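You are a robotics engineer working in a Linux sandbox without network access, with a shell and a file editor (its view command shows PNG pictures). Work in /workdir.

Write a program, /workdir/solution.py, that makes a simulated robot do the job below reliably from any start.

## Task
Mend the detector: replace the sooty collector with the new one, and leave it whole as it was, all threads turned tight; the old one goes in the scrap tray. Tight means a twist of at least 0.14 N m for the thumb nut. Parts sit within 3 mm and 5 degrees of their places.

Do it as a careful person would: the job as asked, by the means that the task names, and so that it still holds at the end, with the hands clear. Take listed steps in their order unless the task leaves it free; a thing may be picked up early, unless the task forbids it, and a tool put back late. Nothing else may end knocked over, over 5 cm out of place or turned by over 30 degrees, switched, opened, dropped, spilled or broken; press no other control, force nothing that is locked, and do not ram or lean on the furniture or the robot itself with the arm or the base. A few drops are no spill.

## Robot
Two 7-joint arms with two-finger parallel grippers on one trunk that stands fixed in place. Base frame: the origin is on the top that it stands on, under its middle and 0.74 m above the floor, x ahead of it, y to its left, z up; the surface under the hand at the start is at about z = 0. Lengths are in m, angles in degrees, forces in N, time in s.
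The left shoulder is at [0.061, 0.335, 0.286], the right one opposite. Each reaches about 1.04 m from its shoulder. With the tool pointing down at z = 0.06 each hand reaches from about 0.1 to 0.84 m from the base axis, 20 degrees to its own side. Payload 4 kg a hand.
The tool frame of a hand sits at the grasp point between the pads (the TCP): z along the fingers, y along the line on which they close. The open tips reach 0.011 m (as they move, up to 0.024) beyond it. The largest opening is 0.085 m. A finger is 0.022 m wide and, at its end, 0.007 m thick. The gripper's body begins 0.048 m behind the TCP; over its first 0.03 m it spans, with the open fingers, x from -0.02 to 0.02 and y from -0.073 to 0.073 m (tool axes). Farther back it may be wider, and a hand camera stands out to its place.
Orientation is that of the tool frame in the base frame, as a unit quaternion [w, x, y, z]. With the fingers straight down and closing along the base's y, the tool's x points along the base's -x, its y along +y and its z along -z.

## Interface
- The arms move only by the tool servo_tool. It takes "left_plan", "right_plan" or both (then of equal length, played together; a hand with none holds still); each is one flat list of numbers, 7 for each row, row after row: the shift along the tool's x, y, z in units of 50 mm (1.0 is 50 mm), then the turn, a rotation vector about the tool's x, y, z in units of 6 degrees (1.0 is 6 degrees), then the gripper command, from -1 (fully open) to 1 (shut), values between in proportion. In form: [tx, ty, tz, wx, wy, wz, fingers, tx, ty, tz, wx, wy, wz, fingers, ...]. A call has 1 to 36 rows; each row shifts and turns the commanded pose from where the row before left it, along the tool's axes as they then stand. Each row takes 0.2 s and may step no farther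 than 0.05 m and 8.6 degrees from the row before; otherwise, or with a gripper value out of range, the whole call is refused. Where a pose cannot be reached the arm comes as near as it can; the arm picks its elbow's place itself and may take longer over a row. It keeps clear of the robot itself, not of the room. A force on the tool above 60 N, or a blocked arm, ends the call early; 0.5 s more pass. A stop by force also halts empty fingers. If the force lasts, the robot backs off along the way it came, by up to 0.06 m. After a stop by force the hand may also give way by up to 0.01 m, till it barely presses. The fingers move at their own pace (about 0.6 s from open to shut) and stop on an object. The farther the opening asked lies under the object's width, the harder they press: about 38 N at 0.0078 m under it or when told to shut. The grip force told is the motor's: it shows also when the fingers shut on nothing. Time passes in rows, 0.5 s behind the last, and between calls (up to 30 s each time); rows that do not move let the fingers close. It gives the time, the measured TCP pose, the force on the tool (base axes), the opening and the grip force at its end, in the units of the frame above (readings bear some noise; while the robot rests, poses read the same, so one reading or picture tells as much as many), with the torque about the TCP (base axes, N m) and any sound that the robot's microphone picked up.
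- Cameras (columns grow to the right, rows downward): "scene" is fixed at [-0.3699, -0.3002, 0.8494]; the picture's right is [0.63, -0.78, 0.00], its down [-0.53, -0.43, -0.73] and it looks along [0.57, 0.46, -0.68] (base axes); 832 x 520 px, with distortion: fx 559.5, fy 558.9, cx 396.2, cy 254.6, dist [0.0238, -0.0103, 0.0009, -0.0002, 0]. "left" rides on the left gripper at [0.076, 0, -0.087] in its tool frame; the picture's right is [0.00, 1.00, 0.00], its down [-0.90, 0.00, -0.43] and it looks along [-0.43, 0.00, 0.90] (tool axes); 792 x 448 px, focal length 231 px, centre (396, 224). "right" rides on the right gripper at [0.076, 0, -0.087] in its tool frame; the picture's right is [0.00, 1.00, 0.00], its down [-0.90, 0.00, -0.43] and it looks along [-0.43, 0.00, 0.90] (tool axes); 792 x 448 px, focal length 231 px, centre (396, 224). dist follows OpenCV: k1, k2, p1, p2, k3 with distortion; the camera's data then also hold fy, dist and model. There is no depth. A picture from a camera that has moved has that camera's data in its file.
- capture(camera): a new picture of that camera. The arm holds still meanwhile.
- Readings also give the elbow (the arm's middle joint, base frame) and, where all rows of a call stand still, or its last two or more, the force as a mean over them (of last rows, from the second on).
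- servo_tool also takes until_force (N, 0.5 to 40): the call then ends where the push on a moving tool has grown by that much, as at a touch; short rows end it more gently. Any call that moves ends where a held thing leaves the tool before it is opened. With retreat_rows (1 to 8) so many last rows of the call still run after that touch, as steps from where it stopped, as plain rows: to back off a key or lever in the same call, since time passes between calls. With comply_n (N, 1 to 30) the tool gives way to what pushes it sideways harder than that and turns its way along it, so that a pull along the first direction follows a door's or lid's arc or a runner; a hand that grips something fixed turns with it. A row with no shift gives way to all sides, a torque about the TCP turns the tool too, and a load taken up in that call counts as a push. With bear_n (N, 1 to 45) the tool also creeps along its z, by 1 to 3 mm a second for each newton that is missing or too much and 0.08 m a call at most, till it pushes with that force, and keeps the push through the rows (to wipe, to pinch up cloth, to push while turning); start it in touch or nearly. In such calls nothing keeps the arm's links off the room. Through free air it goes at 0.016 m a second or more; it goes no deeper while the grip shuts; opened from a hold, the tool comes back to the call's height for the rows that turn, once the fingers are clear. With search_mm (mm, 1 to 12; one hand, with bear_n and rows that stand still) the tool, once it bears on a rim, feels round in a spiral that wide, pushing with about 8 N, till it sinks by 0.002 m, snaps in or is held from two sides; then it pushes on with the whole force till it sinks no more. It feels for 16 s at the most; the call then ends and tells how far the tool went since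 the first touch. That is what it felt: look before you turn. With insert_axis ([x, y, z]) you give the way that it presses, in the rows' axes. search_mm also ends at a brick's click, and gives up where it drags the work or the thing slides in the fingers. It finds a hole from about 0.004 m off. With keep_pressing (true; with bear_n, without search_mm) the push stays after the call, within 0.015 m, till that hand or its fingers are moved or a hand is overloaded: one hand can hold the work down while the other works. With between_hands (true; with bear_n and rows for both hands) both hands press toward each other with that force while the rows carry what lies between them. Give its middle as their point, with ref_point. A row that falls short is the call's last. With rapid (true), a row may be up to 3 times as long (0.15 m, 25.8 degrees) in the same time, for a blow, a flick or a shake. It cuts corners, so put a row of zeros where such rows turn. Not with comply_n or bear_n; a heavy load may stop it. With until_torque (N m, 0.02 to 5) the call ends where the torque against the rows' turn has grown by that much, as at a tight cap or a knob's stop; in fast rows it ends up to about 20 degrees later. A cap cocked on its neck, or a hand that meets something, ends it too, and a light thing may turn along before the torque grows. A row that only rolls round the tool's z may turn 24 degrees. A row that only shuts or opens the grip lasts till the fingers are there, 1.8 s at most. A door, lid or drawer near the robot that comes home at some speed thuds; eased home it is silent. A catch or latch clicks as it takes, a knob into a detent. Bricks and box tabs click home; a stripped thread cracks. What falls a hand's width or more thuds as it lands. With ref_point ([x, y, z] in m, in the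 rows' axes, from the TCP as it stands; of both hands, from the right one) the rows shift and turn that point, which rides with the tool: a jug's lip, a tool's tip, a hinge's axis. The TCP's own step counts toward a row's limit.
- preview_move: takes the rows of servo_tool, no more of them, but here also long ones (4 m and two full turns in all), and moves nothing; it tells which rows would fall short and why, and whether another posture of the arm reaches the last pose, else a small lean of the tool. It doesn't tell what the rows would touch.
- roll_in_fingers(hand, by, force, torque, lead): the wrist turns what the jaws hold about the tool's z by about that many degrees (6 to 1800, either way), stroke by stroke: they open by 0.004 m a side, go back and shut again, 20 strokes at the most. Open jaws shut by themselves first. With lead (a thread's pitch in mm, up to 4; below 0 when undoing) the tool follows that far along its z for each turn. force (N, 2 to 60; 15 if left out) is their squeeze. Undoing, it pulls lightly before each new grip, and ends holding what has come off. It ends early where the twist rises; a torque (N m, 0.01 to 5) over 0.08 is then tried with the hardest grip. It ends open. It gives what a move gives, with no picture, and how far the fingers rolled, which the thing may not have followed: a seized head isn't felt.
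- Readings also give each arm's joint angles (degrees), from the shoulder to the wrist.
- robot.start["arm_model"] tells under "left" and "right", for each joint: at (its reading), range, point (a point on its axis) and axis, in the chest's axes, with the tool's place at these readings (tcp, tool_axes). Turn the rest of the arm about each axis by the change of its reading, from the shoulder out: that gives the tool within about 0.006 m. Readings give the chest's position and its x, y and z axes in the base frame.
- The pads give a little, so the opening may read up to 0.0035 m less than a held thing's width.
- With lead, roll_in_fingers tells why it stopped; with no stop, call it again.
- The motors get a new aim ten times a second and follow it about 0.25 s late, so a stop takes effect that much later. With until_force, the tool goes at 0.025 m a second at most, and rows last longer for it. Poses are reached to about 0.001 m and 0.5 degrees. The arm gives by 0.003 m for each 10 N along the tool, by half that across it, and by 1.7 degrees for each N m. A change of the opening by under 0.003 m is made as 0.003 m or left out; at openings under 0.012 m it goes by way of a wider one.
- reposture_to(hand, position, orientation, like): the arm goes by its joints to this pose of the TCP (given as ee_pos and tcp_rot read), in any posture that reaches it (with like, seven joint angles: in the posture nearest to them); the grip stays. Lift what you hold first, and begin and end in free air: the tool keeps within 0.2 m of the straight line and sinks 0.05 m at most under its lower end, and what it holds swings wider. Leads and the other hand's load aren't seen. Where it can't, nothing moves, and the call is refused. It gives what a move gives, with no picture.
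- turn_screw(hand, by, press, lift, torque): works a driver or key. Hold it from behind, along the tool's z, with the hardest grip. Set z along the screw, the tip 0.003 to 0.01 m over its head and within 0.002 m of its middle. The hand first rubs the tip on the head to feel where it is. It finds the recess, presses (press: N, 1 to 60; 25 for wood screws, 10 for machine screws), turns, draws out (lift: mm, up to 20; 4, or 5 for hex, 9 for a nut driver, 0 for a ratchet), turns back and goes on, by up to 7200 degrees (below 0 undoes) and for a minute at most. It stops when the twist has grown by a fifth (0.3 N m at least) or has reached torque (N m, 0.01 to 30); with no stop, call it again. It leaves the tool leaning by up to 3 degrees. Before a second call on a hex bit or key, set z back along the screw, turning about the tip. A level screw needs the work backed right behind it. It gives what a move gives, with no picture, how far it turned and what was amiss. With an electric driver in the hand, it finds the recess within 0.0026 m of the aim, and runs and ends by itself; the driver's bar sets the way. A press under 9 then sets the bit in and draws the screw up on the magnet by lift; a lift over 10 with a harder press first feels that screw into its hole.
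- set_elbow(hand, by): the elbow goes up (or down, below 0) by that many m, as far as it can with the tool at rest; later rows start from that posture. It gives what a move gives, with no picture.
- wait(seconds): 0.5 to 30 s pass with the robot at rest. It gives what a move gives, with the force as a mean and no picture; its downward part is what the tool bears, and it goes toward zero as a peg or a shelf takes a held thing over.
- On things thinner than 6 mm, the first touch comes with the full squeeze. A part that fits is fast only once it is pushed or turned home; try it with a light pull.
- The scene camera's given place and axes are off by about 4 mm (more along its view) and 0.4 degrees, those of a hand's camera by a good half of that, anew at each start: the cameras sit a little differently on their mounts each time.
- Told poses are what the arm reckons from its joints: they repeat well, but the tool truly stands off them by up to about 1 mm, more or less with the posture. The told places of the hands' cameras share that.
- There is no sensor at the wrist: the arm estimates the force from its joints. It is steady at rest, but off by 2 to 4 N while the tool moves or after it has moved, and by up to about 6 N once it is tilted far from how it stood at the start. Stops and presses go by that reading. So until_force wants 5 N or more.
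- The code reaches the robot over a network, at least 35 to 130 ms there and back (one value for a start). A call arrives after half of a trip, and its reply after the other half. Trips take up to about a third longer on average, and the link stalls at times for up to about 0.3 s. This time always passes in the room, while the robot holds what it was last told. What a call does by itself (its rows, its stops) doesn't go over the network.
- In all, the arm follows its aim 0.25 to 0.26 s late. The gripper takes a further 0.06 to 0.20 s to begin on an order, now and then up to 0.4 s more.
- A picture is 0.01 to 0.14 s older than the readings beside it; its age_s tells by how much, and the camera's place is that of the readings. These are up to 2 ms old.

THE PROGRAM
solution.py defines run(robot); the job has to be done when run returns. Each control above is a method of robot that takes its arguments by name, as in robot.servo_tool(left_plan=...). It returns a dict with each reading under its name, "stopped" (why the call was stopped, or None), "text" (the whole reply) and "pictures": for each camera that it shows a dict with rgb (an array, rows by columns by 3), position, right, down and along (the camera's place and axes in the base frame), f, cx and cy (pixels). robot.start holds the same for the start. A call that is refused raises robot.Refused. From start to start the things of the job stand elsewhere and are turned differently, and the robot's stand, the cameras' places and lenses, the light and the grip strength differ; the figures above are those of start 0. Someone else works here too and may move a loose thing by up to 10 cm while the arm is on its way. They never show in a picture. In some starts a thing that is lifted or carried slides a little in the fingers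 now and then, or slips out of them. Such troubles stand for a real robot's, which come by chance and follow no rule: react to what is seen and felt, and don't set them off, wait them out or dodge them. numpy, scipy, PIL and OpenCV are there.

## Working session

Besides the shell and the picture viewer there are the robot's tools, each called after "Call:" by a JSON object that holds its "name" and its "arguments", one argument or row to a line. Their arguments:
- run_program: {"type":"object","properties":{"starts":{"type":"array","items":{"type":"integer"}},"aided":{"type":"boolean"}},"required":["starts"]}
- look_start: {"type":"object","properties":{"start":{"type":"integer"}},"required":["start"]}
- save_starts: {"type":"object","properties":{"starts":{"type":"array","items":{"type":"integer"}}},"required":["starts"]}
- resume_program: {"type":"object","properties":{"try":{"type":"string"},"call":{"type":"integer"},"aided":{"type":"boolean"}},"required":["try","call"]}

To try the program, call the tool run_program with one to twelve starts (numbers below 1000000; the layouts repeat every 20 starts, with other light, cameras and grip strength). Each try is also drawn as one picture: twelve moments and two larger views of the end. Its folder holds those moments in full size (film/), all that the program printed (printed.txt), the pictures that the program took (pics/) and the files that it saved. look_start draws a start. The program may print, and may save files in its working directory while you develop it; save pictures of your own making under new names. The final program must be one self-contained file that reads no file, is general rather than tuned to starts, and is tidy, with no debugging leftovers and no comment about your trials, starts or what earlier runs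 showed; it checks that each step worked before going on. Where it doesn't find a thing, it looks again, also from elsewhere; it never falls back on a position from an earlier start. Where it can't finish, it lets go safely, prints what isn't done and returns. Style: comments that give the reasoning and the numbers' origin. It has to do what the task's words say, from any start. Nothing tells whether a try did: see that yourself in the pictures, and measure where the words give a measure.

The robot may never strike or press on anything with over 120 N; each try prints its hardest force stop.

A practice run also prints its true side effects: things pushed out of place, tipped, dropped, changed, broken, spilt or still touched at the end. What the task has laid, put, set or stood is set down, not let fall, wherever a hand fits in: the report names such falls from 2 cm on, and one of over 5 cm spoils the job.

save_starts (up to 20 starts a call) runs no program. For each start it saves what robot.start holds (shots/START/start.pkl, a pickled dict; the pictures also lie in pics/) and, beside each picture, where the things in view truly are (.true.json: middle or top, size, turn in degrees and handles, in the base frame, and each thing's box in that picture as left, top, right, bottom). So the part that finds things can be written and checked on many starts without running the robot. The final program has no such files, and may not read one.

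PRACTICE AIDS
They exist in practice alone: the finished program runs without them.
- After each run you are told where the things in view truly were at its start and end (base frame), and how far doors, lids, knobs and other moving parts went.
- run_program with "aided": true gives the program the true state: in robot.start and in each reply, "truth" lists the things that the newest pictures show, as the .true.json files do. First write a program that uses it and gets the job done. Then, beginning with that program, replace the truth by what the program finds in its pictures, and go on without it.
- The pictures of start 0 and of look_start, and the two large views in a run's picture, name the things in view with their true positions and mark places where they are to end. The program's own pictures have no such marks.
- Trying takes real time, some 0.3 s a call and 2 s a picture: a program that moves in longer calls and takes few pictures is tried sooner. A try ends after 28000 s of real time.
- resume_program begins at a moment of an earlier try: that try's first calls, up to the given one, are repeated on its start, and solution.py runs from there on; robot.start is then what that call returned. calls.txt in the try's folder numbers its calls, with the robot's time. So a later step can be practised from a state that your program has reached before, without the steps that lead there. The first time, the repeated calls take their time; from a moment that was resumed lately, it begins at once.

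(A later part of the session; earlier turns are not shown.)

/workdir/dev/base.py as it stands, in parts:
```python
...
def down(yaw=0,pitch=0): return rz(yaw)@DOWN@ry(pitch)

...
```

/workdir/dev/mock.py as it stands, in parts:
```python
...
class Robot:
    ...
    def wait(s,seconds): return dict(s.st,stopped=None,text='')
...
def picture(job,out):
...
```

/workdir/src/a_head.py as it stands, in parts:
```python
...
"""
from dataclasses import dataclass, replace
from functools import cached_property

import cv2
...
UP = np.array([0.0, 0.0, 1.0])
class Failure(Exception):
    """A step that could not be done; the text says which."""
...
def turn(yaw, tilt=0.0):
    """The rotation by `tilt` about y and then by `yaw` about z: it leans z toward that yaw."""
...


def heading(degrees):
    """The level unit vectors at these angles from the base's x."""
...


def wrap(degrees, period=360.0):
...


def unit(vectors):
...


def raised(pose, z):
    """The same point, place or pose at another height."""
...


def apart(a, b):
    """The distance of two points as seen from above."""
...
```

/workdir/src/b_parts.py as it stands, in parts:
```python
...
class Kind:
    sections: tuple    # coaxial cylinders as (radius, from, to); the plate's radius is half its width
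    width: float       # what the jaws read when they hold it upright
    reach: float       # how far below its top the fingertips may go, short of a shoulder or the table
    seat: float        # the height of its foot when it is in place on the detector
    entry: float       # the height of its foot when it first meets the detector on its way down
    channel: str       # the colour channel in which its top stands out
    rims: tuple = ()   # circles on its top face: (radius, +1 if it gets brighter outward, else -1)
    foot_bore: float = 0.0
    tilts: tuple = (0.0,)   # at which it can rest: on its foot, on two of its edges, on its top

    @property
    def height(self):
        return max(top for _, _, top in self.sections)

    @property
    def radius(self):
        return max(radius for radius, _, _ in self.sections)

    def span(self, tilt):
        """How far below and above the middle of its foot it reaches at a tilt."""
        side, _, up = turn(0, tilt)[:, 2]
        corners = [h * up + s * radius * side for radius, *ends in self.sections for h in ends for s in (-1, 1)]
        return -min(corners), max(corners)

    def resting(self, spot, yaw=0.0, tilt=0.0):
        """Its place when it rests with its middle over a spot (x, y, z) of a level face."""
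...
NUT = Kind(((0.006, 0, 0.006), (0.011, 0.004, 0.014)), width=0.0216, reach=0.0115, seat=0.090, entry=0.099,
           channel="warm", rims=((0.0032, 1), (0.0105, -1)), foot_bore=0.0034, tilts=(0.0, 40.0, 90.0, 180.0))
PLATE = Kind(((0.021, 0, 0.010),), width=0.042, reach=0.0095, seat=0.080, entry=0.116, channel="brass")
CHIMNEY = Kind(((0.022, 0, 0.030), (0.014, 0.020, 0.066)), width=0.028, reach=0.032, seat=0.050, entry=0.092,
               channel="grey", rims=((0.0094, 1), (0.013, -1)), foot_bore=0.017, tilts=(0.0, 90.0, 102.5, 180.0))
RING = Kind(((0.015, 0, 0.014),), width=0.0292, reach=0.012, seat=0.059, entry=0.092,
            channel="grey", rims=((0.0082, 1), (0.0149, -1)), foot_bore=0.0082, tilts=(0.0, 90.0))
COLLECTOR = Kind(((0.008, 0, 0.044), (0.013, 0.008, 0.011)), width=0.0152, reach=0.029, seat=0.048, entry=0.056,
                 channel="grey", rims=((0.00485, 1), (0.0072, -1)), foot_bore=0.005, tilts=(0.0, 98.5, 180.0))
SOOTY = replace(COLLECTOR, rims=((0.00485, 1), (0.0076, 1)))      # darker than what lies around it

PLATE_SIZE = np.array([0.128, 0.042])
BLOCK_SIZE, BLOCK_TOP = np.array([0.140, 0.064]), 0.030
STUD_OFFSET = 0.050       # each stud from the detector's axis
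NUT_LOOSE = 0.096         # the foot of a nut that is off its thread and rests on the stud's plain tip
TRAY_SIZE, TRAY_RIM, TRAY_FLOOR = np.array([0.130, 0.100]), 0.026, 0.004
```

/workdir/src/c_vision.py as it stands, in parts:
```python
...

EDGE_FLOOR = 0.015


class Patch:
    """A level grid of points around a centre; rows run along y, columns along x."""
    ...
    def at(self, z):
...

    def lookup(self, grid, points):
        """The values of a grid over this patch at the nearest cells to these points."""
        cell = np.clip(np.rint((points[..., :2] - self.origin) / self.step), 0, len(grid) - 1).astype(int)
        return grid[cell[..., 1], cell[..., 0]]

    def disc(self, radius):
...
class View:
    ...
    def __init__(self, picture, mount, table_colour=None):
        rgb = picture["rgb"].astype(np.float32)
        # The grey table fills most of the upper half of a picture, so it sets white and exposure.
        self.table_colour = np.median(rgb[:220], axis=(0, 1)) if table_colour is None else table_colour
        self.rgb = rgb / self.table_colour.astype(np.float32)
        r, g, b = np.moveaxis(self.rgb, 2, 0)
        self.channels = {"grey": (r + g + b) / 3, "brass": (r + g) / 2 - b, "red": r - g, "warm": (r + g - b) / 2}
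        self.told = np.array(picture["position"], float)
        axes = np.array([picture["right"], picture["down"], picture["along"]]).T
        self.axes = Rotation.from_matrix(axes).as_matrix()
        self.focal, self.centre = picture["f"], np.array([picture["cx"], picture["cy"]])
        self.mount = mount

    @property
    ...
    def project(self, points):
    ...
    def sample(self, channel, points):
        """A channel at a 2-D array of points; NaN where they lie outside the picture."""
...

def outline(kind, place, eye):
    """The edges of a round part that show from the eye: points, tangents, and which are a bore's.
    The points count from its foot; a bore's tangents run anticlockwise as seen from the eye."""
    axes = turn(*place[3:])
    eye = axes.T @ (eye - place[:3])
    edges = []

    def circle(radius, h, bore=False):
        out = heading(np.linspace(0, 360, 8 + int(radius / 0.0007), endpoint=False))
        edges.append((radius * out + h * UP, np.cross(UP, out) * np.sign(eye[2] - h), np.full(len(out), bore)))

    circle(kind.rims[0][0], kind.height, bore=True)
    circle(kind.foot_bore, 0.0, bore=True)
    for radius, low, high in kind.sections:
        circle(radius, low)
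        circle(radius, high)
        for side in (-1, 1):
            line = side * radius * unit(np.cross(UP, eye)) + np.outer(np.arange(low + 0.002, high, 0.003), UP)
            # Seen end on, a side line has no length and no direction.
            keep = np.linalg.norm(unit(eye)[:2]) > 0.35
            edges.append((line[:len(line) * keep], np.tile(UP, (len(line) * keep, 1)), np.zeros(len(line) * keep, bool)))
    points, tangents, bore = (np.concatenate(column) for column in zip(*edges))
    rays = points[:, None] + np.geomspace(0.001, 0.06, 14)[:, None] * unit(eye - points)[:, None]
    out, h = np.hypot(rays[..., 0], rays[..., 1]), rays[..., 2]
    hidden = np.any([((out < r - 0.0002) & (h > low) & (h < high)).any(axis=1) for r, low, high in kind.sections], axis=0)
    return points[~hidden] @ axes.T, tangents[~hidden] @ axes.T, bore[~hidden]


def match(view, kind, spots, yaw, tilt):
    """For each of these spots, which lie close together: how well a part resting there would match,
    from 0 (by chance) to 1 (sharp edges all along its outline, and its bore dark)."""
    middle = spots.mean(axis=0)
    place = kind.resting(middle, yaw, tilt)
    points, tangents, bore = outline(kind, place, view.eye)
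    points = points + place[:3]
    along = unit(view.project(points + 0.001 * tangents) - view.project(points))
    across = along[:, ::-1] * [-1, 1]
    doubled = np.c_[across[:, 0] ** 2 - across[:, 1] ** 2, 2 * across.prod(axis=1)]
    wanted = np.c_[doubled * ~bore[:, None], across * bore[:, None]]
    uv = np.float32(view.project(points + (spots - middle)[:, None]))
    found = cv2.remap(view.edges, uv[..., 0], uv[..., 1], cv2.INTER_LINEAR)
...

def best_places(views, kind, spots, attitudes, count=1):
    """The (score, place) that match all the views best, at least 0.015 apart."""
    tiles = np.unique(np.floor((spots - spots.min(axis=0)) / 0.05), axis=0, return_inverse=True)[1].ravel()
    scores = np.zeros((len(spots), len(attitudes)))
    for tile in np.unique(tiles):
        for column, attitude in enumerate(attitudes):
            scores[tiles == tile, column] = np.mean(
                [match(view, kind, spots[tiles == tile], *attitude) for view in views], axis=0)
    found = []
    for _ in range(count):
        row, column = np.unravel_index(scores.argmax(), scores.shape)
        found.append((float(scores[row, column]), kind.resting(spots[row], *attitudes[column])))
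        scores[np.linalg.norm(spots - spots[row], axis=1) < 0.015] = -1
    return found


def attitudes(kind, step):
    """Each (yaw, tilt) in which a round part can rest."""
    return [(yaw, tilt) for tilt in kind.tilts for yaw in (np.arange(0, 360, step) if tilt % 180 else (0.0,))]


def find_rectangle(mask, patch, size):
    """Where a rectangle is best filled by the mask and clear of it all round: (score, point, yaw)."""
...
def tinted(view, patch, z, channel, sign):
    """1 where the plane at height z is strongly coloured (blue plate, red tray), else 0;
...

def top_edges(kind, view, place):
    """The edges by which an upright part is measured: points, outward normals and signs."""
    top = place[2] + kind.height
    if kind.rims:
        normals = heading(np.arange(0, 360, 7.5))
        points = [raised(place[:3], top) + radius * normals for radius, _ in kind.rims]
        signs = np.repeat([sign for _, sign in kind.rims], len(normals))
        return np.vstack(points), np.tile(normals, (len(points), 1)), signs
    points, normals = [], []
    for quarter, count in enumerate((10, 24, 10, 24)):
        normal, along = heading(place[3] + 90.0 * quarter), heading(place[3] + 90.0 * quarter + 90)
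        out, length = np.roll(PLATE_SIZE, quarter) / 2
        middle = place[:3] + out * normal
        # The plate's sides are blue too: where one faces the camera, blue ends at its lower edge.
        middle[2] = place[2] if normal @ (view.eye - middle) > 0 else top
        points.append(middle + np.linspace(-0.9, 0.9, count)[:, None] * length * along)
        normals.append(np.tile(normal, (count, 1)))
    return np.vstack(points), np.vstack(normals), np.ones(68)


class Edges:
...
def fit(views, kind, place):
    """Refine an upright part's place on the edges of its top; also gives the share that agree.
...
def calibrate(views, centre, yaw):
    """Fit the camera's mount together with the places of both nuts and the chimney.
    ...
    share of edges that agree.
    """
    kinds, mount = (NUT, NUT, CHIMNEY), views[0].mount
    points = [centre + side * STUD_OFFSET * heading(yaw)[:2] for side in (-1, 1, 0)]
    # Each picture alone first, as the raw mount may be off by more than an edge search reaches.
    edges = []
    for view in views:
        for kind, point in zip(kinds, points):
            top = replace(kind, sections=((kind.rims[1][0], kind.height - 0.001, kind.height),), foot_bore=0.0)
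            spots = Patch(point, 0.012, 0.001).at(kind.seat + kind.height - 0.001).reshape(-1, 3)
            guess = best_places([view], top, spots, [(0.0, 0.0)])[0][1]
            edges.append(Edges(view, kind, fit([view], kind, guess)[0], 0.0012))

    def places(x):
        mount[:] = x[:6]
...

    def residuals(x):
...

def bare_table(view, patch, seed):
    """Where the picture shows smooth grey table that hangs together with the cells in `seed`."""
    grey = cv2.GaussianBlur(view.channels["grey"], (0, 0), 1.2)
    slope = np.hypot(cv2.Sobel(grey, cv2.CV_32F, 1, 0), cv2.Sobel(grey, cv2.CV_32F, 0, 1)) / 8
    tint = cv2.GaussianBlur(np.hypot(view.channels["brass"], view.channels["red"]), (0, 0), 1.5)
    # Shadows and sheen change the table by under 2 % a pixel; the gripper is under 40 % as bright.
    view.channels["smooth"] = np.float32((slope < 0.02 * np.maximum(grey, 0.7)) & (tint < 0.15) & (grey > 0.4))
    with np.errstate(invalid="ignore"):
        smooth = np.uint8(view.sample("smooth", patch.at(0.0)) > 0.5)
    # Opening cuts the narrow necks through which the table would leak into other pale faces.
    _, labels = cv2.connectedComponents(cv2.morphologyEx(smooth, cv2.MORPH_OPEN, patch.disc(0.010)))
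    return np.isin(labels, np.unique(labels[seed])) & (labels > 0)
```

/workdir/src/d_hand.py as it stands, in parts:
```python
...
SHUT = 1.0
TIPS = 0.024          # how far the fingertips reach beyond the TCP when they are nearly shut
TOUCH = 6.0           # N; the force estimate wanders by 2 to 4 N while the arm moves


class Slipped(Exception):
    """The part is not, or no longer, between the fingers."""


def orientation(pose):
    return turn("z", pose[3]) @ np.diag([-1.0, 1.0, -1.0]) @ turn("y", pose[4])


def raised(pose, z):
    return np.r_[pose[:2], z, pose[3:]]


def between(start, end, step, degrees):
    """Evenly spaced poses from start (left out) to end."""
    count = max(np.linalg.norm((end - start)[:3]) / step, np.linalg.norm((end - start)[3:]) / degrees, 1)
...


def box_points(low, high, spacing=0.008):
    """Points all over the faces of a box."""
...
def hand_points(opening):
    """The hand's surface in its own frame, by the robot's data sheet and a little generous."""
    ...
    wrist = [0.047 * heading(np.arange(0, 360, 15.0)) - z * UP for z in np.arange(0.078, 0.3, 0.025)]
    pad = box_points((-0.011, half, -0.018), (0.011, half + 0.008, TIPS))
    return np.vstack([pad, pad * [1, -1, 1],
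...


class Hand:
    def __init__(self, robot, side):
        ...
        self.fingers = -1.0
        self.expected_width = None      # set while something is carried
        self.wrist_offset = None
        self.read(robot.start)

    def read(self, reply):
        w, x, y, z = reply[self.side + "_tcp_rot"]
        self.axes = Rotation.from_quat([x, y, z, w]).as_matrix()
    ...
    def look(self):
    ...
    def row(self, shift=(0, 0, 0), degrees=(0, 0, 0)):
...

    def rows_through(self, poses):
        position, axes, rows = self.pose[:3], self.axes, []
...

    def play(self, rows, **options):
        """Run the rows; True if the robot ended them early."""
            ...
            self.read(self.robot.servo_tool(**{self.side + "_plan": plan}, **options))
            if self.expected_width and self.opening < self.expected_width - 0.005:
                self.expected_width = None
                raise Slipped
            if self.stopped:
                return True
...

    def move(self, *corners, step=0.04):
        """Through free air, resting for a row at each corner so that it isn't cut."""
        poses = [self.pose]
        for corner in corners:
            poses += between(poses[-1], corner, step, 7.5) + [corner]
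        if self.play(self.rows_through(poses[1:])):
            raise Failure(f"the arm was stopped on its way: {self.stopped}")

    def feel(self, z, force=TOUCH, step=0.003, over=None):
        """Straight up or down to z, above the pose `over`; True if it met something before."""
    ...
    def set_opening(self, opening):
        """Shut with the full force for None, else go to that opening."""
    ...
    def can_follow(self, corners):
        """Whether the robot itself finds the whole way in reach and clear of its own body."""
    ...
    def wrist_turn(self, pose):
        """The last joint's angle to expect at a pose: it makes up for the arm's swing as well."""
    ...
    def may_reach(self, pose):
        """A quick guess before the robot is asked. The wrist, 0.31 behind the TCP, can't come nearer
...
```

View /tmp/a.png

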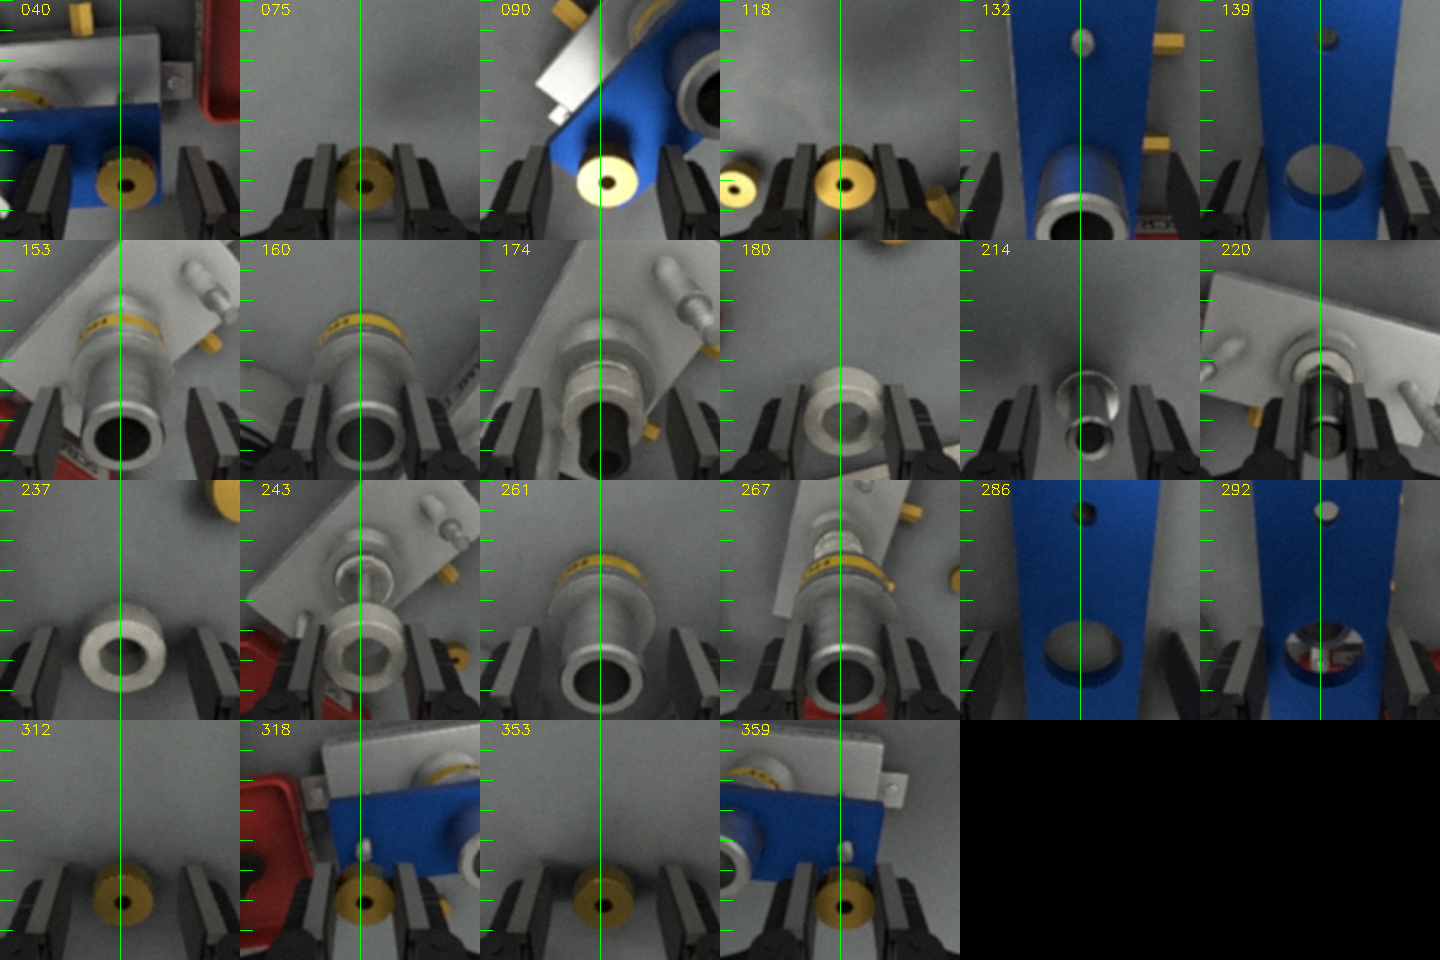

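```bash
cd /workdir && python - <<'EOF'
import re
p='/workdir/src/a_head.py'; s=open(p).read()
s=s.replace("from functools import cached_property\n","from functools import cached_property, lru_cache\nfrom typing import NamedTuple\n"); open(p,'w').write(s)

p='/workdir/src/b_parts.py'; s=open(p).read()
s=s.replace("    entry: float       # the height of its foot when it first meets the detector on its way down\n","")
s=re.sub(r" entry=0\.\d+,","",s)
s=s.replace("((0.008, 0, 0.044), (0.013, 0.008, 0.011))","((0.013, 0.008, 0.011), (0.008, 0, 0.044))")
s=s.replace("# coaxial cylinders as (radius, from, to); the plate's radius is half its width","# coaxial cylinders as (radius, from, to); the jaws hold the last")
s=s.replace('''    def span(self, tilt):''','''    @property
    def lid(self):
        """Its top face alone, for where the rest is hidden."""
        return replace(self, sections=((self.rims[1][0], self.height - 0.001, self.height),), foot_bore=0.0)

    def span(self, tilt):''')
s=s.replace('''        corners = [h * up + s * radius * side for radius, *ends in self.sections for h in ends for s in (-1, 1)]
        return -min(corners), max(corners)''','''        corners = [h * up + s * radius * side for radius, *ends in self.sections for h in ends for s in (-1, 1)]
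        return -min(corners), max(corners)''')
s=s.replace('''        """How far below and above the middle of its foot it reaches at a tilt."""''','''        """How far it reaches below and above the middle of its foot at a tilt."""''')
s=s.replace('''side, _, up = turn(0, tilt)[:, 2]''','''side, _, up = turn(0, tilt)[:, 2]''')
s=s.replace("PLATE_SIZE = np.array([0.128, 0.042])","PLATE_SIZE = np.array([0.128, 0.042])       # its \"radius\" above is half its width")
open(p,'w').write(s)

p='/workdir/src/c_vision.py'; s=open(p).read()
s=s.replace('''            top = replace(kind, sections=((kind.rims[1][0], kind.height - 0.001, kind.height),), foot_bore=0.0)
            spots = Patch(point, 0.012, 0.001).at(kind.seat + kind.height - 0.001).reshape(-1, 3)
            guess = best_places([view], top, spots, [(0.0, 0.0)])[0][1]
''','''            spots = Patch(point, 0.012, 0.001).spots(kind.seat + kind.height - 0.001)
            guess = best_places([view], kind.lid, spots, [(0.0, 0.0)])[0][1]
''')
s=s.replace('''    def lookup(self''','''    def spots(self, *heights):
        return np.vstack([self.at(z).reshape(-1, 3) for z in heights])

    def lookup(self''')
s=s.replace('''        self.channels = {"grey": (r + g + b) / 3, "brass": (r + g) / 2 - b, "red": r - g, "warm": (r + g - b) / 2}
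''','''        self.channels = {"grey": (r + g + b) / 3, "brass": (r + g) / 2 - b, "red": r - g, "warm": (r + g - b) / 2}
        grey = cv2.GaussianBlur(self.channels["grey"], (0, 0), 1.2)
        slope = np.hypot(cv2.Sobel(grey, cv2.CV_32F, 1, 0), cv2.Sobel(grey, cv2.CV_32F, 0, 1)) / 8
        tint = cv2.GaussianBlur(np.hypot(self.channels["brass"], self.channels["red"]), (0, 0), 1.5)
        # Shadows and sheen change the table by under 2 % a pixel; the gripper is under 40 % as bright.
        self.channels["plain"] = np.float32((slope < 0.02 * np.maximum(grey, 0.7)) & (tint < 0.15) & (grey > 0.4))
''')
i=s.index('def bare_table')
s=s[:i]+'''def bare_table(view, patch, seed):
    """Where the picture shows plain grey table that hangs together with the cells in `seed`."""
    plain = np.uint8(np.nan_to_num(view.sample("plain", patch.at(0.0))) > 0.5)
    # Opening cuts the narrow necks through which the table would leak into other pale faces.
    _, labels = cv2.connectedComponents(cv2.morphologyEx(plain, cv2.MORPH_OPEN, patch.disc(0.010)))
    return np.isin(labels, np.unique(labels[seed])) & (labels > 0)


def vanished(view, kind, place):
    """Whether the picture shows plain table where an upright part's top should be."""
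    return np.nan_to_num(view.sample("plain", top_edges(kind, view, place)[0][None])).mean() > 0.9
'''
# roles of edge points: 0 plain edge, 1 bore, 2 flat face
a=s.index('def outline'); b=s.index('def best_places')
s=s[:a]+'''def outline(kind, place, eye):
    """What shows of a round part from the eye: points counted from its foot, their tangents and
    their roles. A circle's tangents run anticlockwise as seen from the eye."""
    axes = turn(*place[3:])
    eye = axes.T @ (eye - place[:3])
    lines = []

    def circle(radius, h, role):
        out = heading(np.linspace(0, 360, 8 + int(radius / 0.0007), endpoint=False))
        lines.append((radius * out + h * UP, np.cross(UP, out) * np.sign(eye[2] - h), np.full(len(out), role)))

    (bore, _), (rim, _) = kind.rims
    circle(bore, kind.height, BORE)
    circle(kind.foot_bore, 0.0, BORE)
    if rim - bore > 0.006:
        circle(bore + 0.003, kind.height, FLAT)      # where a nut on its head would show its collar
    for radius, low, high in kind.sections:
        circle(radius, low, EDGE)
        circle(radius, high, EDGE)
        if np.linalg.norm(unit(eye)[:2]) > 0.35:     # its sides, unless it is seen end on
            along = np.outer(np.arange(low + 0.002, high, 0.003), UP)
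            for side in np.outer((-radius, radius), unit(np.cross(UP, eye))):
                lines.append((side + along, np.tile(UP, (len(along), 1)), np.full(len(along), EDGE)))
    points, tangents, roles = (np.concatenate(column) for column in zip(*lines))
    rays = points[:, None] + np.geomspace(0.001, 0.06, 14)[:, None] * unit(eye - points)[:, None]
    out, h = np.hypot(rays[..., 0], rays[..., 1]), rays[..., 2]
    shown = ~np.any([(out < r - 0.0002) & (h > low) & (h < high) for r, low, high in kind.sections], axis=(0, 2))
    return points[shown] @ axes.T, tangents[shown] @ axes.T, roles[shown]


def match(view, kind, spots, yaw, tilt):
    """For each of these spots, which lie close together: how well a part resting there would match,
    from 0 (as by chance) to 1 (sharp edges all along its outline, and its bore dark)."""
    middle = spots.mean(axis=0)
    place = kind.resting(middle, yaw, tilt)
    points, tangents, roles = outline(kind, place, view.eye)
    points = points + place[:3]
    across = unit(view.project(points + 0.001 * tangents) - view.project(points))[:, ::-1] * [-1, 1]
    doubled = np.c_[across[:, 0] ** 2 - across[:, 1] ** 2, 2 * across.prod(axis=1)]
    wanted = np.c_[doubled * (1.0 * (roles == EDGE) - (roles == FLAT))[:, None], across * (roles == BORE)[:, None]]
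    uv = np.float32(view.project(points + (spots - middle)[:, None]))
    found = cv2.remap(view.edges, uv[..., 0], uv[..., 1], cv2.INTER_LINEAR)
    return found.reshape(len(spots), -1) @ wanted.ravel() / np.sum(roles != FLAT)


'''+s[b:]
s=s.replace('EDGE_FLOOR = 0.015\n','EDGE_FLOOR = 0.015\nEDGE, BORE, FLAT = range(3)     # along a line of a part, a picture shows: an edge, a dark hole, no edge\n')
s=s.replace('''def attitudes(kind, step):
    """Each (yaw, tilt) in which a round part can rest."""
    return [(yaw, tilt) for tilt in kind.tilts for yaw in (np.arange(0, 360, step) if tilt % 180 else (0.0,))]


''','')
s=s.replace('''def top_edges(kind''','''def locate(views, kind, spots, count=1):
    """The likeliest (score, place) of a part that rests on one of these spots in any of its ways."""
    low, high = spots.min(axis=0), spots.max(axis=0)
    if kind is not PLATE:
        # From afar the rims are 8 pixels in radius, and 10 degrees move them by little over one.
        step = 20.0 if (high - low)[:2].max() > 0.1 else 10.0
        attitudes = [(yaw, tilt) for tilt in kind.tilts for yaw in (np.arange(0, 360, step) if tilt % 180 else [0.0])]
        return best_places(views, kind, spots, attitudes, count)
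    patch, found = Patch((low + high) / 2, (high - low)[:2].max() / 2 + 0.09, 0.003), []
    for z in np.unique(spots[:, 2]):
        blue = np.mean([tinted(view, patch, z + PLATE.height, "brass", -1) for view in views], axis=0)
        score, point, yaw = find_rectangle(blue, patch, PLATE_SIZE)
        found.append((0.7 * score, np.array([*point, z, yaw, 0.0])))     # on the scale of the other scores
    return [max(found, key=lambda entry: entry[0])]


def top_edges(kind''')
open(p,'w').write(s)

s=open('/workdir/src_old/d_hand.py').read()
s=s.replace('''TOUCH = 6.0 ''','''PAD = 0.011           # half a finger's width
TOUCH = 6.0 ''')
a=s.index('class Slipped'); b=s.index('def between')
s=s[:a]+'''def orientation(pose):
    return turn(pose[3], 180 + pose[4])


def yaws(start=0.0, step=15.0):
    """Yaws in steps from one, over all that the wrist might reach."""
    return wrap(start) + np.arange(-360, 361, step)


'''+s[b:]
s=s.replace("box_points((-0.011, half, -0.018), (0.011, half + 0.008, TIPS))","box_points((-PAD, half, -0.018), (PAD, half + 0.008, TIPS))")
s=s.replace('''        self.expected_width = None      # set while something is carried
''','''        self.holding = False
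''')
s=s.replace('''            if self.expected_width and self.opening < self.expected_width - 0.005:
                self.expected_width = None
                raise Slipped
''','''            if self.holding and (self.opening < 0.005 or "left the tool" in (self.stopped or "")):
                self.holding = False
                raise Lost
''')
s=s.replace('''        self.expected_width = None
        fingers = SHUT if opening is None else 1 - 2 * opening / 0.085
        if fingers != self.fingers:
            self.fingers = fingers
            self.play([self.row()])
''','''        self.holding = False
        fingers = SHUT if opening is None else 1 - 2 * opening / 0.085
        if fingers != self.fingers:
            self.fingers = fingers
            self.play([self.row()])

    def twist(self, degrees, rate=STROKE, **options):
        """Shut the fingers and roll the wrist, above 0 the way that tightens; returns how far."""
        start, self.fingers, self.holding = self.pose[3], SHUT, True
        self.play([self.row()] + self.roll(degrees, rate), **options)
        return start - self.pose[3]

    def wind_back(self, pose, opening):
        """Open the fingers, centre them on a pose's point and roll back to its yaw."""
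        self.fingers, self.holding = 1 - 2 * opening / 0.085, False
        centred = np.r_[pose[:3], self.pose[3], 0.0]
        if self.play([self.row(), *self.rows_through(between(self.pose, centred, 0.02, 7.5)),
                      *self.roll(self.pose[3] - pose[3], STROKE)]):
            raise Failure(f"the wrist was stopped: {self.stopped}")
''')
s=s.replace('''    def rows_through(self''','''    def roll(self, degrees, rate):
        count = int(abs(degrees) / (rate + 1e-9)) + 1
        return [self.row(degrees=(0, 0, degrees / count))] * count

    def rows_through(self''')
s=s.replace('''# N; the force estimate wanders by 2 to 4 N while the arm moves
''','''# N; the force estimate wanders by 2 to 4 N while the arm moves
STROKE = 23.5         # degrees a row; a plain roll may have 24
''')
s=s.replace('''        poses = [self.pose]
        for corner in corners:
            poses += between(poses[-1], corner, step, 7.5) + [corner]
''','''        poses = [self.pose]
        for corner in corners:
            if len(poses) == 1 or not np.allclose(corner, poses[-1]):
                poses += between(poses[-1], corner, step, 7.5) + [corner]
''')
open('/workdir/src/d_hand.py','w').write(s)
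EOF
cat > src/e_bench.py <<'EOF'

# ------------------------------------------------------------------------------------------------
# The bench: what stands where, as a map of heights that the hand has to stay above.
# ------------------------------------------------------------------------------------------------

@dataclass(eq=False)
class Part:
    kind: Kind
    name: str
    place: np.ndarray          # where it was last seen or set down
    seated: bool = True        # in its place on the detector
    seat_yaw: float = 0.0      # the yaw that it had there

    @property
    def spot(self):
        return self.kind.spot(self.place)

    @property
    def top(self):
        return self.place[2] + self.kind.span(self.place[4])[1]


class Clearance:
    """How far a set of points stays from everything in a map of heights."""

    MARGINS = (0.002, 0.004, 0.007, 0.010, 0.015, 0.022)

    def __init__(self, patch, heights):
        self.patch = patch
        grown = [cv2.dilate(heights, patch.disc(margin)) for margin in self.MARGINS]
        # No margin is kept from the table and the tray's floor, since parts are set down on them.
        self.maps = np.dstack([np.where(g > TRAY_FLOOR + 0.001, g + margin, -0.001)
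                               for g, margin in zip(grown, self.MARGINS)])

    def of(self, points, pose):
        """The widest margin that these points of the hand's frame keep at a pose; 0 if none."""
        placed = points @ orientation(pose).T + pose[:3]
        kept = (self.patch.lookup(self.maps, placed) < placed[:, 2:]).all(axis=0)
        return max([0.0] + [margin for margin, ok in zip(self.MARGINS, kept) if ok])


class Bench:
    def __init__(self, centre, yaw):
        self.patch = Patch((0.15, 0.0), 0.5, 0.002)
        self.centre, self.yaw = centre, yaw        # the detector's axis and the line of its studs
        self.tray = None                           # (point, yaw)
        self.parts = []
        self.bare = np.zeros(self.patch.xy.shape[:2], bool)
        self.unknown = np.zeros(self.bare.shape, np.float32)

    @property
    def studs(self):
        return [self.centre + side * STUD_OFFSET * heading(self.yaw)[:2] for side in (-1, 1)]

    def distance(self, centre, size=(0, 0), yaw=0.0):
        """From each cell to a rectangle, or to a point."""
        local = (self.patch.xy - centre[:2]) @ turn(yaw)[:2, :2]
        return np.linalg.norm(np.maximum(np.abs(local) - np.divide(size, 2), 0), axis=-1)

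    def distance_to(self, part):
        kind, (yaw, tilt) = part.kind, part.place[3:]
        if kind is PLATE:
            return self.distance(part.place, PLATE_SIZE, yaw)
        if tilt > 80 and tilt < 110:
            return self.distance(part.spot, (kind.height, 2 * kind.radius), yaw)
        return np.maximum(self.distance(part.spot) - kind.radius, 0)

    def in_tray(self):
        return self.distance(self.tray[0], TRAY_SIZE - 0.012, self.tray[1]) == 0

    def known_heights(self, without=()):
        heights = np.zeros(self.bare.shape, np.float32)

        def add(height, distance, radius=0.0):
            covered = distance <= radius + self.patch.step / 2
            heights[covered] = np.maximum(heights[covered], height)

        # The robot: the post's foot, plate and mast, and the feet of both arms.
        add(0.07, self.distance((0.005, 0)), 0.05)
        add(0.10, self.distance((-0.02, 0), (0.19, 0.06)))
        add(0.60, self.distance((-0.045, 0), (0.10, 0)), 0.018)
        for side in (-1, 1):
            add(0.60, self.distance((0.061, side * 0.335)), 0.048)
        # The detector: block, ears, gas pipes (taken to be on both sides), socket and studs.
        add(BLOCK_TOP, self.distance(self.centre, BLOCK_SIZE, self.yaw))
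        add(0.010, self.distance(self.centre, (0.184, 0.022), self.yaw))
        add(0.022, self.distance(self.centre, (0.060, 0.100), self.yaw))
        add(0.056, self.distance(self.centre), 0.022)
        for stud in self.studs:
            add(0.099, self.distance(stud), 0.004)
        if self.tray:
            add(TRAY_RIM, self.distance(self.tray[0], TRAY_SIZE, self.tray[1]))
            heights[self.in_tray()] = TRAY_FLOOR
        for part in self.parts:
            if part not in without:
                add(part.top, self.distance_to(part))
        return heights

    def height_under(self, part, point):
        """The top of what stands at a point, leaving out the part itself."""
        return float(self.known_heights((part,))[self.distance(point) < 0.008].max())

    def clearance(self, without=()):
        return Clearance(self.patch, np.maximum(self.known_heights(without), self.unknown))

    def map_table(self, view):
        """Find the bare table. Whatever else is large and not a known thing counts as a wall that
        leans back like the leaflet, which stands 0.265 high and 20 degrees off the vertical."""
        known = self.known_heights()
        around = self.distance(self.centre, (0.184, 0.064), self.yaw)
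        self.bare = bare_table(view, self.patch, (around > 0.01) & (around < 0.03)) & (known == 0)
        explained = np.zeros_like(self.bare)
        for z in np.arange(0, 0.25, 0.008):
            sight = self.patch.xy + (view.eye[:2] - self.patch.xy) * z / view.eye[2]
            explained |= self.patch.lookup(known, sight) > z
        explained = cv2.dilate(np.uint8(explained), self.patch.disc(0.008)) > 0
        walls = cv2.morphologyEx(np.uint8(~self.bare & ~explained), cv2.MORPH_OPEN, self.patch.disc(0.03))
        depth = cv2.distanceTransform(walls, cv2.DIST_L2, 5) * self.patch.step
        self.unknown = np.minimum(depth * np.tan(np.radians(72)), 0.275).astype(np.float32)

    def room(self, load):
        """For each cell, how far the free table reaches around it."""
        room = cv2.distanceTransform(np.uint8(self.bare), cv2.DIST_L2, 5) * self.patch.step
        room = np.minimum(room, self.distance(self.tray[0], TRAY_SIZE, self.tray[1]) - 0.01)
        for part in self.parts:
            if not part.seated and part is not load:
                # The open fingers and their links need 0.025 beside a part to take it again.
                room = np.minimum(room, self.distance_to(part) - 0.02)
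        return room

    def seats(self, part):
        """The points over which a part belongs: the detector's axis, or the studs that are free."""
        if part.kind is not NUT:
            return [self.centre]
        others = [p for p in self.parts if p.kind is NUT and p.seated and p is not part]
        return [stud for stud in self.studs if all(apart(stud, p.place) > 0.01 for p in others)]

    def footings(self, part, point, within, step):
        """The spots near a point on which a lost part may rest: on the table, in the tray, on the
        block or the plate, or anywhere along the way down to its seat."""
        others = [p for p in self.parts if p is not part]
        heights = self.known_heights((part,))
        level = np.isin(heights, np.float32([TRAY_FLOOR, BLOCK_TOP] + [p.top for p in others if p.kind is PLATE]))
        free = (level | (heights <= TRAY_RIM + 0.001)) & (self.unknown < 0.05)
        for other in others:
            free &= (self.distance_to(other) > 0.004) | (other.kind is PLATE)
        spots = Patch(point, within, step).spots(0.0)
        spots[:, 2] = self.patch.lookup(heights * level, spots)
        found = [spots[self.patch.lookup(free, spots)]]
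        for seat in self.seats(part):
            if apart(seat, point) < within:
                top = self.height_under(part, seat)
                found.append(Patch(seat, 0.005, step).spots(*np.arange(part.kind.seat, top + 0.002, 0.003)))
        return np.vstack(found)

EOF
cat > src/f_grasp.py <<'EOF'

# ------------------------------------------------------------------------------------------------
# Ways to hold a part. One that has fallen over is stood up by taking it with the hand leaning one
# way and setting it down with the hand leaning the other; one on its head takes two such turns.
# ------------------------------------------------------------------------------------------------

LEANS = np.arange(-48, 67, 6.0)     # beyond these the camera, or the wrist, would meet the table


class Option(NamedTuple):
    """A pose that the hand might go to."""
    cost: float
    pose: np.ndarray
    tilt: float = 0.0      # for a grasp: the tilt at which the part is then to be set down


@lru_cache(maxsize=None)
def hold(kind, tilt, lean, goal):
    """The deepest hold that keeps the tips off the table both now and with the part turned to the
    tilt `goal`: the TCP from the part's foot, in the hand's yaw, and the length that the pads cover."""

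    def lowest_tcp(part_tilt, pitch):
        below, above = kind.span(part_tilt)
        tips = 0.0015 - below if part_tilt % 180 else above - kind.reach
        return tips + TIPS * np.cos(np.radians(pitch)) + PAD * abs(np.sin(np.radians(pitch)))

    axes, axis = turn(0, 180 + lean), turn(0, tilt)[:, 2]
    if goal == tilt:
        # With no turn to make, the pads are centred on the stretch that they may hold.
        middle = kind.reach / 2 if abs(tilt) == 180 else kind.height - kind.reach / 2
        direction, value = axes[:, 0], axes[:, 0] @ axis * middle
    else:
        direction, value = turn(0, goal - tilt)[2], lowest_tcp(goal, lean + goal - tilt)
    tcp = np.linalg.solve([UP, (0, 1, 0), direction], [lowest_tcp(tilt, lean), 0, value])
    held = (np.outer(np.arange(*kind.sections[-1][1:], 0.0005), axis) - tcp) @ axes
    return tcp, 0.0005 * np.sum((np.abs(held[:, 0]) < PAD) & (held[:, 2] < TIPS))


def grasps(kind, place, pitch):
    """The ways to take a part. Best is one that has it upright with the hand at `pitch`, and at
    the part's own yaw, as the hand then retraces the poses in which it took it off and set it down."""
    options = []
    for sense in (1, -1) if place[4] else (1,):
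        tilt = sense * place[4]
        if place[4] % 180:
            turned = yaws(place[3] + 90 * (1 - sense), 360)
        else:
            turned = yaws(place[3], 180 if kind is PLATE else 15)
        for lean in LEANS:
            for goal in sense * np.array([t for t in kind.tilts if t == place[4] or t < place[4] - 35]):
                put = lean + goal - tilt
                if LEANS[0] <= put <= LEANS[-1]:
                    tcp, covered = hold(kind, tilt, lean, goal)
                    if tilt:
                        # Each further turn or move costs 10; a short hold is a weak one.
                        cost = 10 * (abs(goal) > 0) + 10 * (goal == tilt) + max(abs(lean), abs(put)) / 30
                        cost += 0.02 / max(covered, 0.001)
                    else:
                        cost = abs(lean - pitch) / 10 + 3 * (lean != pitch)
                    options += [Option(cost + 0.7 * (abs(wrap(yaw - place[3])) > 1),
                                       np.r_[place[:3] + turn(yaw) @ tcp, yaw, lean], goal)
                                for yaw in turned if covered > 0.002]
    return options


@dataclass
class Load:
    """A part in the hand."""
    part: Part
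    foot: np.ndarray       # the middle of its foot in the hand's frame
    yaw: float             # its yaw less the hand's
    pitch: float           # the hand's pitch at which it stands upright
    tilt: float = 0.0      # at which it is to be set down
    exact: bool = False    # measured on the table and taken straight from above, so fit to be put in

    def place(self, pose):
        return np.r_[pose[:3] + orientation(pose) @ self.foot, pose[3] + self.yaw, pose[4] - self.pitch]

    def pose(self, spot, yaw):
        """The hand's pose, at this yaw, in which the part rests on a spot."""
        pose = np.r_[self.part.kind.resting(np.array(spot), yaw, self.tilt)[:4], self.pitch + self.tilt]
        pose[:3] -= orientation(pose) @ self.foot
        return pose

    def released(self, pose):
        """Its place once it is let go in this pose."""
        yaw = pose[3] + (self.yaw if self.tilt == 0 else 180 * (self.tilt < 0))
        return self.part.kind.resting(self.part.kind.spot(self.place(pose)), yaw, abs(self.tilt))

    def points(self, slide=0.0):
        """Its surface in the hand's frame, and again slid down the fingers."""
        kind = self.part.kind
        if kind is PLATE:
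            surface = box_points((*-PLATE_SIZE / 2, 0.002), (*PLATE_SIZE / 2, kind.height))
        else:
            surface = np.vstack([radius * heading(np.arange(0, 360, 30.0)) + h * UP for radius, low, high in kind.sections
                                 for h in np.linspace(low, high, 4)])
        points = surface @ turn(0, 180 + self.pitch) + self.foot
        return np.vstack([points, points + slide * UP])

EOF
rm src/f_job.py; cat > src/g_job.py <<'EOF'

# ------------------------------------------------------------------------------------------------
# The job.
# ------------------------------------------------------------------------------------------------

SURVEY = np.array([0.18, 0.0, 0.33, 0.0, 0.0])   # sees the table between the arms, from over the leaflet
LOOKOUTS = ((0.2, 0.0), (0.2, 0.16), (0.2, -0.16), (0.08, 0.12), (0.08, -0.12), (0.34, -0.16), (0.34, 0.16))
HOVER = 0.05             # above a grasp: the tips clear the part, and the camera sees it from near
LEAD, SEEN = 0.25, 0.33  # scores worth a closer look, and good enough to go by
THREAD = 2200.0          # degrees from tight to off: a good six turns
TIGHT = 0.3              # N m; twice the 0.14 asked for, as the wrist's estimate errs by up to 0.15


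class Job:
    def __init__(self, robot):
        self.robot = robot
        # The arm that starts over the middle of the table does the work.
        self.side, self.idle = sorted(("left", "right"), key=lambda side: abs(robot.start[side + "_ee_pos"][1]))
        self.hand = Hand(robot, self.side)
        self.bench = self.load = None

    # -- Getting about -----------------------------------------------------------------------------

    def clearance(self, *without):
        return self.bench.clearance((*without, *([self.load.part] if self.load else [])))

    def route(self, goal, clearance, beyond):
        """Corners of a way to the goal: up, level (if need be round by the front) and down again, no
        higher than it takes to pass everything by 0.01. The arm must also reach the poses `beyond`."""
        hand, points = self.hand, hand_points(self.hand.opening)
        if self.load:
            # A load may slide down till its top is at the fingertips.
            points = np.vstack([points, self.load.points(slide=self.load.part.kind.reach)])
        middle = (hand.pose + goal) / 2
        detours = [[]] + [[np.r_[x, middle[1:]]] for x in (0.2, 0.28) if x > middle[0] + 0.02]
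        # Next to either end the way can't be roomier than that end is.
        ends = min(clearance.of(points, hand.pose), clearance.of(points, goal), 0.01)
        low, asked = max(hand.pose[2], goal[2]), 0
        for z in np.arange(low, max(low, SURVEY[2]) + 0.04, 0.02):
            for detour in detours:
                corners = [raised(pose, z) for pose in (hand.pose, *detour, goal)]
                level = [p for a, b in zip(corners, corners[1:]) for p in between(a, b, 0.012, 8.0)]
                if all(clearance.of(points, p) >= (0.01 if 1 < i < len(level) - 2 else ends)
                       for i, p in enumerate(level)):
                    if hand.can_follow([*corners, goal, *beyond]):
                        return [*corners, goal]
                    asked += 1
                    overhead = [raised(p, SURVEY[2]) for p in corners]
                    if asked == 4 or (asked == 1 and not hand.can_follow([*overhead, goal, *beyond])):
                        return None
        return None

    def approach(self, options, lift, opening=None, without=(), suits=lambda pose: True):
        """Go to `lift` above the best of the options and return it; None if there is no way to any.
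        Room counts as well: a margin of 0.015 adds 1 to an option's cost, one of 0.002 adds 7.5."""
        hand = self.hand
        points = hand_points(opening or hand.opening)
        points = np.vstack([points, self.load.points()]) if self.load else points
        near, way = self.clearance(*without), self.clearance()
        ranked = []
        for option in sorted(options, key=lambda o: o.cost):
            pose = option.pose
            if len(ranked) < 300 and hand.may_reach(pose):
                margin = min(near.of(points, raised(pose, pose[2] + dz)) for dz in (0.002, lift))
                if margin and suits(pose):
                    strain = max(abs(hand.wrist_turn(pose)) - 110, 0) / 60 + abs(pose[3] - hand.pose[3]) / 400
                    ranked.append((option.cost + 0.015 / min(margin, 0.015) + strain, option))
        for _, option in sorted(ranked, key=lambda entry: entry[0])[:60]:
            pose = option.pose
            # A pose from which the hand couldn't rise again, as under the other arm, is a trap.
            corners = self.route(raised(pose, pose[2] + lift), way, [pose, raised(pose, max(pose[2], 0.18))])
            if corners:
                hand.move(*corners)
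                return option
        return None

    def look_from(self, point, z, count=1):
        """Pictures from different sides with the fingers over a point, or as near as there is room."""
        views, used = [], []
        for _ in range(count):
            options = [Option(dz * 20 + abs(pitch) / 20, np.array([*point[:2], z + dz, yaw, pitch]))
                       for dz in (0, 0.03, 0.06, 0.1) for pitch in (0, -15, 15, -30, 30) for yaw in yaws(0, 30)
                       if all(abs(wrap(yaw - other)) > 80 for other in used)]
            if self.approach(options, 0.0):
                used.append(self.hand.pose[3])
                views.append(self.hand.look())
        return views

    # -- Finding things ----------------------------------------------------------------------------

    def fold_idle_arm(self):
        """Swing the idle arm to its side, with the upper arm leaning outward instead of over the table."""
        outward = 1 if self.idle == "left" else -1
        self.robot.reposture_to(hand=self.idle, position=[0.25, 0.68 * outward, 0.42], orientation=[0, 0, 1, 0],
                                like=[-105, 36, -90, 75, 37, 104, -155])

    def find_detector(self):
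        """Look over the table for the blue plate; returns the picture."""
        hand, patch = self.hand, Patch((0.15, 0), 0.45, 0.003)
        for shift in ((0, 0), (0.1, 0), (0, 0.1), (0, -0.1)):
            corners = [raised(hand.pose, max(hand.pose[2], SURVEY[2])), SURVEY + [*shift, 0, 0, 0]]
            if hand.can_follow(corners):
                hand.move(*corners)
                view = hand.look()
                # A whole plate scores about 0.6, as the nuts and the chimney cover the rest.
                blue = tinted(view, patch, PLATE.seat + PLATE.height, "brass", -1)
                score, centre, yaw = find_rectangle(blue, patch, PLATE_SIZE)
                if score > 0.45:
                    self.bench = Bench(centre, yaw)
                    return view
        raise Failure("could not find the detector")

    def find_tray(self, views):
        """Look for the red tray, first in the given pictures, then from other places."""
        patch = Patch((0.15, 0), 0.45, 0.003)
        for lookout in (None, *LOOKOUTS):
            for view in self.look_from(lookout, 0.28) if lookout else views:
                # Whole it scores over 0.9, half hidden by the fingers about 0.7.
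                score, centre, yaw = find_rectangle(tinted(view, patch, TRAY_RIM, "red", 1), patch, TRAY_SIZE)
                if score > 0.62:
                    self.bench.tray = (centre, yaw)
                    return
        raise Failure("could not find the scrap tray")

    def measure_detector(self):
        """Calibrate the camera on the detector and put its parts on the map; returns the pictures."""
        hand, bench, views = self.hand, self.bench, []
        for height in (0.16, 0.18):
            # Four yaws over 225 degrees, about the middle of the wrist's range.
            here = np.array([*bench.centre, height, hand.pose[3], 0.0])
            middle = here[3] - hand.wrist_turn(here)
            for turned in np.copysign(1, here[3] - middle) * np.array([140.0, 65.0, -10.0, -85.0]):
                if self.approach([Option(abs(d) / 20 + dz * 50, np.r_[here[:2], height + dz, middle + turned + d, 0])
                                  for d in (0, -20, 20, -40, 40) for dz in (0, 0.02, 0.04)], 0.0):
                    views.append(hand.look())
            if len(views) >= 3:
                (first, second, _), agree = calibrate(views, bench.centre, bench.yaw)
                if agree > 0.55:
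                    bench.centre = (first + second) / 2
                    bench.yaw = float(np.degrees(np.arctan2(*(second - first)[::-1])))
                    return views
        raise Failure("could not make out the nuts and the chimney")

    def survey(self):
        self.fold_idle_arm()
        top = self.find_detector()
        bench = self.bench
        kinds = {"first thumb nut": NUT, "second thumb nut": NUT, "clamp plate": PLATE, "chimney": CHIMNEY,
                 "insulator ring": RING, "sooty collector": SOOTY}
        bench.parts = [Part(kind, name, np.zeros(5)) for name, kind in kinds.items()]
        *self.nuts, self.plate, self.chimney, self.ring, self.old = bench.parts

        def draw_map():
            for part, point in zip(bench.parts, bench.studs + [bench.centre] * 4):
                self.seat(part, point)
            self.find_tray([top])
            bench.map_table(top)

        draw_map()
        views = self.measure_detector()
        draw_map()          # again, now with the camera's true mount
        self.new = Part(COLLECTOR, "new collector", np.array([*LOOKOUTS[0], 0.0, 0.0, 0.0]), seated=False)
        self.search(self.new, [top, *views])
        bench.parts.append(self.new)
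        bench.map_table(top)

    def seat(self, part, point):
        part.place, part.seated = np.array([*point[:2], part.kind.seat, self.bench.yaw, 0.0]), True

    def sight(self, part, views, spots):
        """Update a part's place from near pictures; False if it is on none of these spots."""
        if not views or not len(spots):
            return False
        kind, yaw = part.kind, part.place[3]
        (score, place), = locate(views, kind, spots)
        if score < SEEN:
            return False
        if place[4] % 180 == 0:
            place[3] = yaw + wrap(place[3] - yaw, 180) * (kind is PLATE)
        if place[4] == 0:
            fitted, agree = fit(views[-1:], kind, place)
            place = fitted if agree > 0.3 else place
        part.place = place
        return True

    def leads(self, part, views):
        """Places on the bench at which each of these far pictures seems to show the part, best first."""
        found = []
        for view in views:
            spots = self.bench.footings(part, view.eye, 0.3, 0.002)
            # Only what is in the picture and not bare table is worth matching.
            shown = self.bench.patch.lookup(view.sample("plain", self.bench.patch.at(0.0)), spots)
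            bare = self.bench.patch.lookup(bare_table(view, self.bench.patch, self.bench.bare), spots)
            spots = spots[(np.isfinite(shown) & ~bare) | (spots[:, 2] > 0)]
            found += locate([view], part.kind, spots, count=4) if len(spots) else []
        return [place for score, place in sorted(found, key=lambda entry: -entry[0])[:4] if score > LEAD]

    def search(self, part, views=()):
        """Find a part that isn't where it was: take leads from afar and look at each from two sides."""
        bench, kind, lost_at, tried = self.bench, part.kind, part.place, []
        part.seated = False
        for lookout in (None, lost_at[:2], *LOOKOUTS):
            if lookout is None:
                # What is lost over its seat has most likely dropped back onto it.
                leads = [np.array([*seat, bench.height_under(part, seat), 0, 0]) for seat in bench.seats(part)
                         if not views and apart(seat, lost_at) < 0.015] + self.leads(part, views)
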